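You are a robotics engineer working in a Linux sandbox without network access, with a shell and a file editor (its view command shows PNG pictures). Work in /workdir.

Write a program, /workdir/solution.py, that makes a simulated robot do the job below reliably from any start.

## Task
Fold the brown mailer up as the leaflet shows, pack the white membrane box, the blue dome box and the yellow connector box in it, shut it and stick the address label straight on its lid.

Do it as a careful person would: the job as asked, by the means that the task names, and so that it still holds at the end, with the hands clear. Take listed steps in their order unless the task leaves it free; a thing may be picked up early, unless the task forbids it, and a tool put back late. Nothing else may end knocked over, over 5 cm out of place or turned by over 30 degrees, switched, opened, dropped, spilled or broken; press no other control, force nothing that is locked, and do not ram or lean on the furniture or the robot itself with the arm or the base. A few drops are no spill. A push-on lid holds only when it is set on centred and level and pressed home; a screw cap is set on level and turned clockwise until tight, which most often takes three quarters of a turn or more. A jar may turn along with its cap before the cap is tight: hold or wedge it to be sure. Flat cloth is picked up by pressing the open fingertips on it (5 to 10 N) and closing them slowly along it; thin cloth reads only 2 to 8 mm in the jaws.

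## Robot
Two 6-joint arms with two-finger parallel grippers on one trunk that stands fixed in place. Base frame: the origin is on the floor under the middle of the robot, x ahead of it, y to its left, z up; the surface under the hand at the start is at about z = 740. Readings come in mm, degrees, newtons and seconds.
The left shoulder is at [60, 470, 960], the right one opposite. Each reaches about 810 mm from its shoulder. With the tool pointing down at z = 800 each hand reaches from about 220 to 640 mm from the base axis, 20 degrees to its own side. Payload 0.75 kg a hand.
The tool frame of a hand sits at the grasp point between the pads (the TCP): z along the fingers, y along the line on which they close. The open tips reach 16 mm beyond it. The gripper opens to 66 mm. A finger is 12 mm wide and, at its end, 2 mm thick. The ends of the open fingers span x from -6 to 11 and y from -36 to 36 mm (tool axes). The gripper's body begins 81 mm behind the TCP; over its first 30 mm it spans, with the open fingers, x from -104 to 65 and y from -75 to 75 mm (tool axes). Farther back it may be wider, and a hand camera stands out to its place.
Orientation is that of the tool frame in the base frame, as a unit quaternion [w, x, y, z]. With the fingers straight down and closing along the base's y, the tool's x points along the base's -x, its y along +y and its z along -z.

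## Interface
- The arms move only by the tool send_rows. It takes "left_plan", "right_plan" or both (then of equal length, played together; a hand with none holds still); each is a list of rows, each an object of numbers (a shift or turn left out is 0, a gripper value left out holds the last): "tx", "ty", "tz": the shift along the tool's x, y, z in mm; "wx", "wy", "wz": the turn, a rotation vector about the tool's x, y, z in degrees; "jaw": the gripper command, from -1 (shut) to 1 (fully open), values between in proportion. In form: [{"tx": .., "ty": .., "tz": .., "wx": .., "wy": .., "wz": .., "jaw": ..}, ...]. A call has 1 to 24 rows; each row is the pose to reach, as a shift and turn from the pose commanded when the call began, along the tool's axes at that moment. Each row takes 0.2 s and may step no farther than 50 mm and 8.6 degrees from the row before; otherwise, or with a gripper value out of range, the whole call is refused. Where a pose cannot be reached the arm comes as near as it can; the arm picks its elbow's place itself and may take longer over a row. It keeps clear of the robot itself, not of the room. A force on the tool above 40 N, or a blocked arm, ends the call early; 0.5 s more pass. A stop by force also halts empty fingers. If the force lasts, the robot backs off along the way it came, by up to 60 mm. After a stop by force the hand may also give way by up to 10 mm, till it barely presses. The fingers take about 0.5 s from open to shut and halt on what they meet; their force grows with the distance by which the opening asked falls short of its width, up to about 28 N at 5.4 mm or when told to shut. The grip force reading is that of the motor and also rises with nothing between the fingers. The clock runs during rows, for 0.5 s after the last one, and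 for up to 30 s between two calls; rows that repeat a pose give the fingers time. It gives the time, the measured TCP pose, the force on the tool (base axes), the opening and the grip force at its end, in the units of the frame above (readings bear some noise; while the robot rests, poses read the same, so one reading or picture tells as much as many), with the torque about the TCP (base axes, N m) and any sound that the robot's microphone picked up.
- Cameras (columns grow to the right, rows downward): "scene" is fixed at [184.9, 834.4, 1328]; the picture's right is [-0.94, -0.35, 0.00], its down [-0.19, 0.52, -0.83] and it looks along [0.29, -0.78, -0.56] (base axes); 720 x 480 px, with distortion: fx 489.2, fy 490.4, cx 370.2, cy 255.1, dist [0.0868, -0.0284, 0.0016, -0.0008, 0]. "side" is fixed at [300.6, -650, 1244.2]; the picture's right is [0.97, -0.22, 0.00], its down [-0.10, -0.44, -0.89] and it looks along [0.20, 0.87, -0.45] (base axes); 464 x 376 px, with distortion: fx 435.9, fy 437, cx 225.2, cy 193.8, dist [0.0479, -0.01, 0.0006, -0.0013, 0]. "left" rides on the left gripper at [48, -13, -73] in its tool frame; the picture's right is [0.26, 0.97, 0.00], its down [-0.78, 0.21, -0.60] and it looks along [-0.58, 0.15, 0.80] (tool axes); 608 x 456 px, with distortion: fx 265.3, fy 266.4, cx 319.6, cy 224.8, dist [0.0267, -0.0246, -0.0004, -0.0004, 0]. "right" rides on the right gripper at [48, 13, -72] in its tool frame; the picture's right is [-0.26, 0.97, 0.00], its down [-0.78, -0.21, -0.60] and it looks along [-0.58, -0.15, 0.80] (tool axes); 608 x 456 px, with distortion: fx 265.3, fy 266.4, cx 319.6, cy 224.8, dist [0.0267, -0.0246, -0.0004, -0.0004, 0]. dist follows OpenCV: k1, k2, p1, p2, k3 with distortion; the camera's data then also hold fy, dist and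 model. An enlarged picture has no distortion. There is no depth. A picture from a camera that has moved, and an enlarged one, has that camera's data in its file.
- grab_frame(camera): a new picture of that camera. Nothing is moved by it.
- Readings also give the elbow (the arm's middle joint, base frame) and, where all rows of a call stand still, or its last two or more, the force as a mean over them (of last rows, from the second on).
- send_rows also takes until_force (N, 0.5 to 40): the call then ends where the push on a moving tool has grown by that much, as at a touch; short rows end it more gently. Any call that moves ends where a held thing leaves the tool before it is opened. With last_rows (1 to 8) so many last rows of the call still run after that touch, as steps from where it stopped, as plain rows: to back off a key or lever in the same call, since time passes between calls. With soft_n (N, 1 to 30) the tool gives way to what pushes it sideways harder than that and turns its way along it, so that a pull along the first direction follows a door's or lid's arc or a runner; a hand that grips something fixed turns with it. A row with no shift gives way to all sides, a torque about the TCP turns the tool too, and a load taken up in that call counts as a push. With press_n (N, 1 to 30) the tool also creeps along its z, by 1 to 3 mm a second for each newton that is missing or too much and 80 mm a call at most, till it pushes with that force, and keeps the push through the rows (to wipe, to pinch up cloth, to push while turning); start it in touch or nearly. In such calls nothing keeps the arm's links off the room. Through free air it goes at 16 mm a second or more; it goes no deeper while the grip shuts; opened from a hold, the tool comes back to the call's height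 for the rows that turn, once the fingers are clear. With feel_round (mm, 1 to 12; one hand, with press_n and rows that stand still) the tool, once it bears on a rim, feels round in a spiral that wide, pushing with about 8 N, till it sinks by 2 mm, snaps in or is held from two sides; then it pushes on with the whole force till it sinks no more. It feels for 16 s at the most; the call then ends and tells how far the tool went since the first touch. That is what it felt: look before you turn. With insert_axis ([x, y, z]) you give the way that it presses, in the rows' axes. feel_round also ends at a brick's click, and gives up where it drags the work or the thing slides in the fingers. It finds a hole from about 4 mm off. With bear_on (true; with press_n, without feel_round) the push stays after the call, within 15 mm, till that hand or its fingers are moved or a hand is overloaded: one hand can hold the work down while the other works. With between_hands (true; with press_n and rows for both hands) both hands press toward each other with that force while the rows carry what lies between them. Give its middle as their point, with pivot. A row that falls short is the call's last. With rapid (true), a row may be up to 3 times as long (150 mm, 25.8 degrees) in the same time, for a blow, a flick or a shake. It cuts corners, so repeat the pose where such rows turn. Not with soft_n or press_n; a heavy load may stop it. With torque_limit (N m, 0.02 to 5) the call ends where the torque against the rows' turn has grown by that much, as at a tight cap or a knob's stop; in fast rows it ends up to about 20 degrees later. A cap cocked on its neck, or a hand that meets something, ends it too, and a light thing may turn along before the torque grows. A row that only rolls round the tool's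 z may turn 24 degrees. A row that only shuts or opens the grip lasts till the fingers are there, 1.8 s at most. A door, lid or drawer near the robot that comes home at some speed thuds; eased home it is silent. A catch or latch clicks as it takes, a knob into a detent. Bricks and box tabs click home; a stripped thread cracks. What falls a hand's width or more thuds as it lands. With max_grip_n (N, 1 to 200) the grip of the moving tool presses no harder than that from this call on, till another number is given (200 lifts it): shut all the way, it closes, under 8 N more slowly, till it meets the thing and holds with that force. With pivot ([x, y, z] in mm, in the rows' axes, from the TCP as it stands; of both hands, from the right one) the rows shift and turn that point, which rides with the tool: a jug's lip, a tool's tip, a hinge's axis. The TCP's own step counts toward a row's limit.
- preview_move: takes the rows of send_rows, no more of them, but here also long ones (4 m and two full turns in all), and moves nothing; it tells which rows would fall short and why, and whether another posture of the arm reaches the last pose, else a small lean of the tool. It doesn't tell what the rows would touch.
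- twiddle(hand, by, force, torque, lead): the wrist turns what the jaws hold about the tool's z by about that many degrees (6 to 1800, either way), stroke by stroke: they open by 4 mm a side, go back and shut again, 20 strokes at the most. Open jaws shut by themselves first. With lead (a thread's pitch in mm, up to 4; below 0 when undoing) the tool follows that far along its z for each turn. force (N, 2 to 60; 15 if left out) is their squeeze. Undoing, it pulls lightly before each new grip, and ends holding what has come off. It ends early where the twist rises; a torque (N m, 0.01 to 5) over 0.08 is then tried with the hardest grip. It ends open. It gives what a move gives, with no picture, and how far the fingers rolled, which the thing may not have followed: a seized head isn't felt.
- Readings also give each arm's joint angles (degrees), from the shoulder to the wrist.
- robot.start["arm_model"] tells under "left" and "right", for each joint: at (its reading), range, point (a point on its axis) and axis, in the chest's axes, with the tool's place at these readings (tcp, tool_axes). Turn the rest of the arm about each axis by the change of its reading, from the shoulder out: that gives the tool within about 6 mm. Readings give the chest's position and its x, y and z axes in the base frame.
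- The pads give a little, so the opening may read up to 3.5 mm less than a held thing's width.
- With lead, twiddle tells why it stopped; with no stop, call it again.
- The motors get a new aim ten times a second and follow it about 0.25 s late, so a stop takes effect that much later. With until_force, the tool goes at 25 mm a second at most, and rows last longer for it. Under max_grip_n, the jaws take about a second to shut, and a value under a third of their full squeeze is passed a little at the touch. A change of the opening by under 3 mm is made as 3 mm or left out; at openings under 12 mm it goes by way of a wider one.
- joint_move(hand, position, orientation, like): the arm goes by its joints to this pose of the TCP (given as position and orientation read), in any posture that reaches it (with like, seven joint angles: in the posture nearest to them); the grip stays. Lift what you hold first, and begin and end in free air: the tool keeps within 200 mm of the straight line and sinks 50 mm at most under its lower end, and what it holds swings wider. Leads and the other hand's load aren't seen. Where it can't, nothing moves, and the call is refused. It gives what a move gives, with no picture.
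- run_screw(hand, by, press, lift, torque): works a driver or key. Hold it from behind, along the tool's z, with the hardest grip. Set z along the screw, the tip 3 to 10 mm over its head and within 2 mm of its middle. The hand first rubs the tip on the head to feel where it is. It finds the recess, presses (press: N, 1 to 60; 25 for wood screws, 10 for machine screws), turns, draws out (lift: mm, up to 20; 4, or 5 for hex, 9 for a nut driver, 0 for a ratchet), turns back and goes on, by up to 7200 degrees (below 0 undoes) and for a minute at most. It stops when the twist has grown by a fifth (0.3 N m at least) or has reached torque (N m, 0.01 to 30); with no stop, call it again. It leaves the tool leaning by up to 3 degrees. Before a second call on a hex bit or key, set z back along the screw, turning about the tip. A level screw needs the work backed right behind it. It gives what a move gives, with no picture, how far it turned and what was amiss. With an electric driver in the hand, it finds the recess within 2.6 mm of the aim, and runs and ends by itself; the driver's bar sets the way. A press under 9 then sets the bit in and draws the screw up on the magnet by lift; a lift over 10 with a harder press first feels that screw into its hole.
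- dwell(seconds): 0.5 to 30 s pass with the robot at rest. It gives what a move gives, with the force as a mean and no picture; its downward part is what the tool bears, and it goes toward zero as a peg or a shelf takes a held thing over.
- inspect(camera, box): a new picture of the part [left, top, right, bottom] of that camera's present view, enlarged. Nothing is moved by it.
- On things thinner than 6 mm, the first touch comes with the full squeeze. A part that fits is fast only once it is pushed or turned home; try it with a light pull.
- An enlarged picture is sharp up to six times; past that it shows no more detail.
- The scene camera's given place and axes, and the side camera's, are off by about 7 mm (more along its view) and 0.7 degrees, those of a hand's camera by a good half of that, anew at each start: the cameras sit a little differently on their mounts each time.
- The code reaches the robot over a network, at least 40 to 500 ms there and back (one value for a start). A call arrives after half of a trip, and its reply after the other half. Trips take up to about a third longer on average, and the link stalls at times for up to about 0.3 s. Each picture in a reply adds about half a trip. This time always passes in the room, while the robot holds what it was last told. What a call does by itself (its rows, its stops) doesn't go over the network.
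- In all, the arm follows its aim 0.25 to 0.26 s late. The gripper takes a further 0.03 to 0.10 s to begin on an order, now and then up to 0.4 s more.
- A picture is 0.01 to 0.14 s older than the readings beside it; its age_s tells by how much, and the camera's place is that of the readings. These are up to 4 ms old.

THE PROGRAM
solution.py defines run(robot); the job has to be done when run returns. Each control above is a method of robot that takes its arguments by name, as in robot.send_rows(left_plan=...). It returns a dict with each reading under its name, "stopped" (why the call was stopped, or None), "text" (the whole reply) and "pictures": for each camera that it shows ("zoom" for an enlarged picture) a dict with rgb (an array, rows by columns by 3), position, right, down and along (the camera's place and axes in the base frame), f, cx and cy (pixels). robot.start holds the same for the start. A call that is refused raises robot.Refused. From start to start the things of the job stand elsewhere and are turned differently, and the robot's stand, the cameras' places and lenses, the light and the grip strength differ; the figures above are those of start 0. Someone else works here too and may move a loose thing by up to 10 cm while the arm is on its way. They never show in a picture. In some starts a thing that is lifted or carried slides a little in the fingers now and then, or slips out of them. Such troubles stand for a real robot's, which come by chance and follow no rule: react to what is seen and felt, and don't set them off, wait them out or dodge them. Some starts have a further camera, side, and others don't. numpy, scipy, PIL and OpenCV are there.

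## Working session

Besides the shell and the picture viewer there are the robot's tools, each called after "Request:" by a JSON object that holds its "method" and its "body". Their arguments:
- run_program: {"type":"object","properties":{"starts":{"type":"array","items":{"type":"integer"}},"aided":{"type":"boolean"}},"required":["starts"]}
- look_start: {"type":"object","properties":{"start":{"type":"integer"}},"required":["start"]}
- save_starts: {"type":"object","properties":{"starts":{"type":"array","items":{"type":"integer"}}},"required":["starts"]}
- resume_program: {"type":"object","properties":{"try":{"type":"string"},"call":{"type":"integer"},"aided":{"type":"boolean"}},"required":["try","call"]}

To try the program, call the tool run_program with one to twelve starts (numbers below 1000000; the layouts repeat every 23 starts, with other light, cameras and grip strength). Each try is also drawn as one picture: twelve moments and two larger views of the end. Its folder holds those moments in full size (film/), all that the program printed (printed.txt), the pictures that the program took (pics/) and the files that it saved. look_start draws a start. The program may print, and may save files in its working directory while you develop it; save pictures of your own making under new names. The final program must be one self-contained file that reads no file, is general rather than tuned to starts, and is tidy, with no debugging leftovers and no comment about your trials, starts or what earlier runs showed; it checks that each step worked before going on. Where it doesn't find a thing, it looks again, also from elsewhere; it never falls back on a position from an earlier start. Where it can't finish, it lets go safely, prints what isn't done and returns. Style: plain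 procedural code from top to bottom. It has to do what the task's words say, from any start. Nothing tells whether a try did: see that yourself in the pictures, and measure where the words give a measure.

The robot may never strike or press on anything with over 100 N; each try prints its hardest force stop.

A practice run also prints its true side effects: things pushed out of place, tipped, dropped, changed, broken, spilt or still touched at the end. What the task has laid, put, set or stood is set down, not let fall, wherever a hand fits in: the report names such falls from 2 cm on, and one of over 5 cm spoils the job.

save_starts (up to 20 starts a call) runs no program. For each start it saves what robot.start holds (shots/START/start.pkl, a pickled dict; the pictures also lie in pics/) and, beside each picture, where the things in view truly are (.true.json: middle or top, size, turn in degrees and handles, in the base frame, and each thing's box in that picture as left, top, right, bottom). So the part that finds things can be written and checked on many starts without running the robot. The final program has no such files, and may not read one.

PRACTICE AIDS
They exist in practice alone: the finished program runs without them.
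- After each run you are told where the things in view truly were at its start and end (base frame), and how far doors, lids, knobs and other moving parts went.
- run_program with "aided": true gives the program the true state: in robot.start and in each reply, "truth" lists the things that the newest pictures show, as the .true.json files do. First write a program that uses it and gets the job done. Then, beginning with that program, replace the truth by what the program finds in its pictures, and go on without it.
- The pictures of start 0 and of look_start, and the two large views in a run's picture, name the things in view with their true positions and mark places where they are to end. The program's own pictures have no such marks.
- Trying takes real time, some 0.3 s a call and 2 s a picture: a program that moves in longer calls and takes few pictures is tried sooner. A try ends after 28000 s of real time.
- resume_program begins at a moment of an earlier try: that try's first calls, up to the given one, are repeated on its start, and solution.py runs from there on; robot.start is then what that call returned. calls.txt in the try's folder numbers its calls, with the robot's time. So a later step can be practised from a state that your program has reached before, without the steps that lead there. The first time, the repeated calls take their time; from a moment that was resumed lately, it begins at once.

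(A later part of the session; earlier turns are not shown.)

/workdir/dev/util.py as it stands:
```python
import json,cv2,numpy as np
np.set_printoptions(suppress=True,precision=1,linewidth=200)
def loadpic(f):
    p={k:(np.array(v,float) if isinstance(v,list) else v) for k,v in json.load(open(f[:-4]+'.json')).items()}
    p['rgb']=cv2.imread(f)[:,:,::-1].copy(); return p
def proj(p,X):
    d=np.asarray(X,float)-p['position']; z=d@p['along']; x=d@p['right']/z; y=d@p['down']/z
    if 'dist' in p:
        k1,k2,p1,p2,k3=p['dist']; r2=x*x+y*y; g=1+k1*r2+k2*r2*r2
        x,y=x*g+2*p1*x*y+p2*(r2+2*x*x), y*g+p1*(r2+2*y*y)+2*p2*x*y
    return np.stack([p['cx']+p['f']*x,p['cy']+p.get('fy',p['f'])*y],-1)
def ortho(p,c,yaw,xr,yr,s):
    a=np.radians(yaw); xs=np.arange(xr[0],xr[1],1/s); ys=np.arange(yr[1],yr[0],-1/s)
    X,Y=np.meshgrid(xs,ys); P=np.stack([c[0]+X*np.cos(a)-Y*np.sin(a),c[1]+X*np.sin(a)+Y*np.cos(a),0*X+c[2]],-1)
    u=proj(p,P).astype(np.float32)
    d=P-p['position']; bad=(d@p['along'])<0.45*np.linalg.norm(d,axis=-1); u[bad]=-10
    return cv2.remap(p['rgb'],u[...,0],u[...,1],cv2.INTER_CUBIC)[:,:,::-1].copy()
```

```bash
cd /workdir && ls dev && wc -l dev/*.py && cat solution.py
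```

```text
__pycache__
arm.py
boxmodel.py
d2.py
d3.py
d4.py
design.py
dry.py
dryr.py
e032.py
flatfit.py
fpred.py
geo.py
ident.py
kin.py
lab.py
last.sh
opt.py
out.txt
sheet.py
states.pkl
steps.py
truths.py
util.py
   64 dev/arm.py
   22 dev/boxmodel.py
   16 dev/d2.py
    9 dev/d3.py
   30 dev/d4.py
   36 dev/design.py
   42 dev/dry.py
   15 dev/dryr.py
   33 dev/e032.py
   43 dev/flatfit.py
   20 dev/fpred.py
   47 dev/geo.py
   30 dev/ident.py
   53 dev/kin.py
   62 dev/lab.py
   19 dev/opt.py
   15 dev/sheet.py
  269 dev/steps.py
   20 dev/truths.py
   17 dev/util.py
  862 total
import sys
sys.path.insert(0,'/workdir/dev')
from steps import *
@safe
def run(robot):
    resume(robot,'088_start12'); relook()
    prise('front')
    twist(); prise('tuck'); grab(); walls(); look()
```

```bash
cd /workdir && cat dev/arm.py dev/lab.py dev/kin.py
```

```text
import re
from kin import *
HANDS=('left','right')
TIP=pose([4,0,16.5],np.eye(3)); UNTIP=np.linalg.inv(TIP)
DRAG=np.array([.12,.75,.52,.25,.3,.15])
S={'off':{h:np.zeros(6) for h in HANDS},'cmd':{},'goal':{},'way':{h:np.zeros(6) for h in HANDS},'bias':{h:np.zeros(6) for h in HANDS},'sounds':[],'push':{h:np.zeros(3) for h in HANDS}}
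LEAD=np.zeros(6)
STIFF=np.array([62,231,244,89,124,20])
def sag(q):
    u,f=np.sin(np.radians(q[1]+UA)),np.sin(np.radians(q[1]+q[2]))
    return np.array([0,.75*u+.55*f,.6*f,0,0,0]+np.degrees(lever('left',q)[:,2]*[0,0,0,-3,-3,0]/STIFF))
WRIST=pose([0,0,-199.8],np.eye(3))
def lever(h,q,P=TIP):
    p=(fk(h,q)@P)[:3,3]
    return np.array([(fk(h,q+d)@P)[:3,3]-p for d in np.eye(6)*.01])/np.radians(10)
def tip(h):
    q=joints(S['r'],h); F=fk(h,q)
    T=fk(h,q+S['off'][h]); T[:3,3]+=np.array(S['r'][h+'_position'])-F[:3,3]
    return T@TIP
def jump(h,T):
    C=fk(h,ik(h,T@UNTIP)-S['off'][h]-sag(ik(h,T@UNTIP)))
    S['r']=S['robot'].joint_move(hand=h,position=list(C[:3,3]),orientation=quat(C[:3,:3]))
    S['cmd'][h]=C; S['goal'][h]=T
def span(A,B,speed,turn):
    return max(np.linalg.norm(B[:3,3]-A[:3,3])/speed,np.linalg.norm(rv(A[:3,:3].T@B[:3,:3]))/turn)
def play(paths,jaws={},push={},**kw):
    n=max(len(p) for p in paths.values()); cmds={}
    bears={h:np.linalg.norm(push.get(h,S['push'][h]))>5 for h in paths}; rest=any(bears.values())
    for h,path in paths.items():
        path=path+[path[-1]]*(n+rest+1-len(path)); Q=[joints(S['r'],h)]; cmds[h]=[]; way=S['way'][h]
        F0=S['push'][h]; F1=S['push'][h]=np.array(push.get(h,F0),float)
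        for T in path: Q.append(ik(h,T@UNTIP,Q[-1])-S['off'][h])
        if np.linalg.norm(F0)>5: Q[0]=ik(h,S['goal'][h]@UNTIP,Q[0])-S['off'][h]
        for k in range(n+rest):
            q=Q[k+1]; way=np.clip(way*(not bears[h])+(q-Q[k])/.12,-1,1); F=F0+(F1-F0)*min((k+1)/n,1)
            cmds[h].append(fk(h,q+LEAD*(Q[k+2]-q)*min(abs(q[4])/20,1)-sag(q)+DRAG*way+np.degrees(lever(h,q)@F/STIFF)))
        S['way'][h]=way; S['goal'][h]=path[-1]
    was={h:S['r'][h+'_gripper_width'] for h in HANDS}
    for i in range(0,n+rest,24):
        plans={}; far=False
        for h in cmds:
            part=cmds[h][i:i+24]
            plans[h+'_plan']=[row(S['cmd'][h],C,np.interp(i+k+1,[0,n],[was[h],jaws[h]])/33-1 if h in jaws else None) for k,C in enumerate(part)]
            far|=max(span(A,B,49,8.5) for A,B in zip([S['cmd'][h]]+part,part))>1
            S['cmd'][h]=part[-1]
        S['r']=S['robot'].send_rows(**plans,**kw,**({'rapid':True} if far else {}))
        S['moved']=list(cmds); hook()
        if S['r']['stopped'] and 'held thing' in S['r']['stopped']:
            k=int(re.search(r'row (\d+)',S['r']['stopped']).group(1))
            for h in HANDS: q=joints(S['r'],h); S['cmd'][h]=fk(h,q-sag(q))
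            return play({**{h:[S['goal'][h]] for h in HANDS},**{h:p[min(i+k-1,len(p)-1):] for h,p in paths.items()}},jaws,push)
        if S['r']['stopped'] or any('out of reach' in k for k in S['r']): raise RuntimeError('stop')
def hook(): pass
def move(speed=200,turn=60,jaws={},push={},kw={},**goals):
    goals={h:[S['goal'][h]]+(list(g) if isinstance(g,list) else [g]) for h,g in goals.items()}
    times={h:np.cumsum([0]+[span(A,B,speed,turn)+1e-6 for A,B in zip(g,g[1:])]) for h,g in goals.items()}
    n=int(np.ceil(max(t[-1] for t in times.values())/.2)); paths={}
    for h,g in goals.items():
        at=np.interp(np.arange(1,n+1)/n*times[h][-1],times[h],np.arange(len(g)))
        paths[h]=[mix(g[min(int(a),len(g)-2)],g[min(int(a),len(g)-2)+1],a-min(int(a),len(g)-2)) for a in at]
    play(paths,jaws,push,**kw)
def swing(jaws={},**goals):
    ends={h:(ik(h,S['goal'][h]@UNTIP,joints(S['r'],h)),ik(h,T@UNTIP)) for h,T in goals.items()}
    move(**{h:[fk(h,a+(b-a)*f)@TIP for f in np.linspace(0,1,13)[1:]] for h,(a,b) in ends.items()},jaws=jaws,speed=250,turn=100)
import arm,pickle,time
from arm import *
from util import proj
np.set_printoptions(suppress=True,precision=1,linewidth=220,floatmode='fixed')
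OUT=open('out.txt','w'); KEEP=open('states.pkl','wb')
def log(*a): print(*a,file=OUT,flush=True)
def thing(n): 
    for t in S['r']['truth']:
        if t['name']==n: return t
def trueM():
    m=thing('brown mailer'); return pose([*m['centre'][:2],740],rot('z',m['yaw']))
def angles():
    A={''.join(w[0] for w in t['name'].split()[2:]):t['now'] for t in S['r']['truth'] if 'now' in t}; old=S.setdefault('seen',{})
    new={k:v for k,v in A.items() if abs(v-old.get(k,0))>1.2}; old.update(new)
    return ' '.join(sorted('%s=%.0f'%kv for kv in new.items()))
def lowtip(h,T=None):
    T=tip(h) if T is None else T; y=T[:3,1]; w=S['r'][h+'_gripper_width']/2
    return T[:3,3]-np.sign(y[2])*y*w*(abs(y[2])>.2)
def state(tag=''):
    import traceback
    r=S['r']; m=thing('brown mailer'); I=np.linalg.inv(S['M']); ln=[f.lineno for f in traceback.extract_stack() if 'solution' in f.filename]
    extra=[f'{k}: {str(v)[:90]}' for k,v in r.items() if not k.startswith(('left_','right_','chest','left joints','right joints','stops so')) and k not in('t','text','pictures','truth','arm_model') and v]
    f=lambda v:','.join('%.0f'%x for x in v)
    ms=m and f([*m['centre'],m['yaw'],m['tilt']])
    if not S.get('quiet') or extra: log('%.1f'%r['t'],ln[-1] if ln else '',tag,*[f"{h[0]}{','.join(S.get('fmt','%.0f')%x for x in (I@[*lowtip(h),1])[:3])} e{f((I@tip(h))[:3,3]-(I@S['goal'][h])[:3,3])} w{r[h+'_gripper_width']:.0f}/{r.get(h+'_grip_force',0):.0f} F{f(r.get(h+'_contact_force',[0])[-3*(abs(np.array(r.get(h+'_contact_force',[0]))).max()>6) or -1:])}" for h in S.get('moved',HANDS)],ms if ms!=S.get('ms') else '',angles(),*extra)
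    if not S.get('quiet'): S['ms']=ms
    pickle.dump((r['t'],{k:v for k,v in S.items() if k not in('robot','r','cams')}),KEEP); KEEP.flush()
def zoom(cam,X,w):
    p=S['cams'][cam]; u=proj(p,X); H,W=p['rgb'].shape[:2]; k=w*p['f']/np.linalg.norm(X-p['position'])
    r=S['robot'].inspect(camera=cam,box=[max(0,int(u[0]-k)),max(0,int(u[1]-k*H/W)),min(W,int(u[0]+k)),min(H,int(u[1]+k*H/W))])
    S['r']['truth']=r['truth']
def W(x,y,z): return (S['M']@[x,y,z,1])[:3]
def P(x,y,z,spin=0,tilt=0,az=0,fy=0):
    R=S['M'][:3,:3]@down(spin,tilt,az); return pose(W(x,y,z)-fy*R[:,1],R)
OFFS={12:{'left':[0.23,-0.21,0.01,-0.18,0.48,3.49],'right':[1.44,0.20,-0.29,-2.36,-1.22,-2.68]}}
def begin(robot,s):
    S['robot']=robot;S['r']=robot.start;S['cams']=pickle.load(open(f'/workdir/shots/{s}/start.pkl','rb'))['pictures']
    S['off']={h:np.array(v) for h,v in OFFS[s].items()}; S['M']=trueM()
    S['ang']={}
    for h in HANDS: jump(h,tip(h))
    arm.hook=state
def V(x,y,z): return S['M'][:3,:3]@[x,y,z]
def cs(a): return np.cos(np.radians(a))
def sn(a): return np.sin(np.radians(a))
def Q(x,y,z,az,tilt,w=66,flip=1,lean=0):
    "jaws in the plane of the lean; place of the lower finger's inner tip edge"
    R=S['M'][:3,:3]@down(az+90*flip,tilt,az)@rot('y',-lean); return pose(W(x,y,z)-flip*w/2*R[:,1],R)
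def dwell(t):
    S['r']=S['robot'].dwell(seconds=t); state('dwell')
def hzoom(h,box=(100,120,540,450)):
    S['robot'].inspect(camera=h,box=list(box))
def resume(robot,run):
    S['robot']=robot;S['r']=robot.start;S['cams']=pickle.load(open(f'/workdir/shots/{run.split("start")[1]}/start.pkl','rb'))['pictures']
    f=open(f'/workdir/runs/{run}/states.pkl','rb'); A=[]
    while f.peek(1): A.append(pickle.load(f))
    t,st=min(A,key=lambda a:abs(a[0]-robot.start['t'])); S.update(st); S['quiet']=0; log('resumed',t,robot.start['t']); arm.hook=state
def safe(f):
    def run(robot):
        try: f(robot)
        except Exception as e:
            import traceback; log('EXC',traceback.format_exc().split('\n')[-4:][0] if not isinstance(e,RuntimeError) else '',repr(e)[:300])
    return run
import numpy as np
from scipy.spatial.transform import Rotation as Rot
SHOULDER={'left':np.array([60.,470,960]),'right':np.array([60.,-470,960])}
SIDE={'left':-1,'right':1}
def rot(axis,deg):
    axis={'x':[1,0,0],'y':[0,1,0],'z':[0,0,1]}[axis] if isinstance(axis,str) else axis
    return Rot.from_rotvec(np.radians(deg)*np.asarray(axis,float)/np.linalg.norm(axis)).as_matrix()
def rv(R): return Rot.from_matrix(R).as_rotvec(degrees=True)
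def unrv(v): return Rot.from_rotvec(v,degrees=True).as_matrix()
def pose(p,R):
    T=np.eye(4);T[:3,:3]=R;T[:3,3]=p;return T
TOOL0=rot('y',90)
UP=np.hypot(59.55,300); UA=np.degrees(np.arctan2(59.55,300))
def fk(h,q):
    s=SIDE[h]; R=rot('z',s*q[0])@rot('y',q[1]); p=SHOULDER[h]+R@[59.55,0,300]
    R=R@rot('y',q[2]-90); p=p+R@[300,0,0]
    R=R@rot('x',s*q[3])@rot('y',q[4])@rot('x',s*q[5])
    return pose(p+R@[199.8,0,0],R@TOOL0)
def ik(h,T,near=None):
    s=SIDE[h]; w=T[:3,3]-199.8*T[:3,2]-SHOULDER[h]
    a=np.degrees(np.arctan2(w[1],w[0])); d=min(np.linalg.norm(w),UP+300-1e-6)
    lean=np.degrees(np.arctan2(np.hypot(w[0],w[1]),w[2]))
    q1=lean-np.degrees(np.arccos((UP*UP+d*d-9e4)/(2*UP*d)))-UA
    q2=180-np.degrees(np.arccos((UP*UP+9e4-d*d)/(600*UP)))+UA
    W=(rot('z',a)@rot('y',q1+q2-90)).T@T[:3,:3]@TOOL0.T
    e=Rot.from_matrix(W).as_euler('XYX',degrees=True)
    q=np.array([s*a,q1,q2,s*e[0],e[1],s*e[2]])
    if near is not None:
        for i in (3,5): q[i]=near[i]+(q[i]-near[i]+180)%360-180
    return q
def read(r,h):
    o=r[h+'_orientation']; return pose(r[h+'_position'],Rot.from_quat([*o[1:],o[0]]).as_matrix())
def joints(r,h): return np.delete(np.array(r[h+'_joint angles']),2)
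def down(spin=0,tilt=0,az=0):
    "fingers down, turned by spin about the vertical, then leant so that they point toward az"
    return rot([np.sin(np.radians(az)),-np.cos(np.radians(az)),0],tilt)@rot('z',spin)@rot('y',180)
def quat(R):
    q=Rot.from_matrix(R).as_quat(); return [float(v) for v in (q[3],*q[:3])]
def mix(A,B,f):
    return pose(A[:3,3]+f*(B[:3,3]-A[:3,3]),A[:3,:3]@unrv(f*rv(A[:3,:3].T@B[:3,:3])))
def row(C,T,jaw=None):
    D=np.linalg.inv(C)@T
    r=dict(zip(('tx','ty','tz','wx','wy','wz'),map(float,[*D[:3,3],*rv(D[:3,:3])])))
    if jaw is not None: r['jaw']=float(jaw)
    return r
def unit(v): return np.asarray(v,float)/np.linalg.norm(v)
def at(h,p,body,jaw,side=0):
    "mailer-frame pose, written for the right hand and mirrored for the left"
    z=-unit(body); y=unit(jaw-z*(z@jaw)); T=pose(np.array(p,float)-side*y,np.c_[np.cross(y,z),y,z])
    return T if h=='right' else np.diag([-1,1,1,1])@T@np.diag([1,-1,1,1])
def cs(a): return np.cos(np.radians(a))
def sn(a): return np.sin(np.radians(a))
def sph(az,tilt): return np.array([cs(az)*sn(tilt),sn(az)*sn(tilt),cs(tilt)])
```

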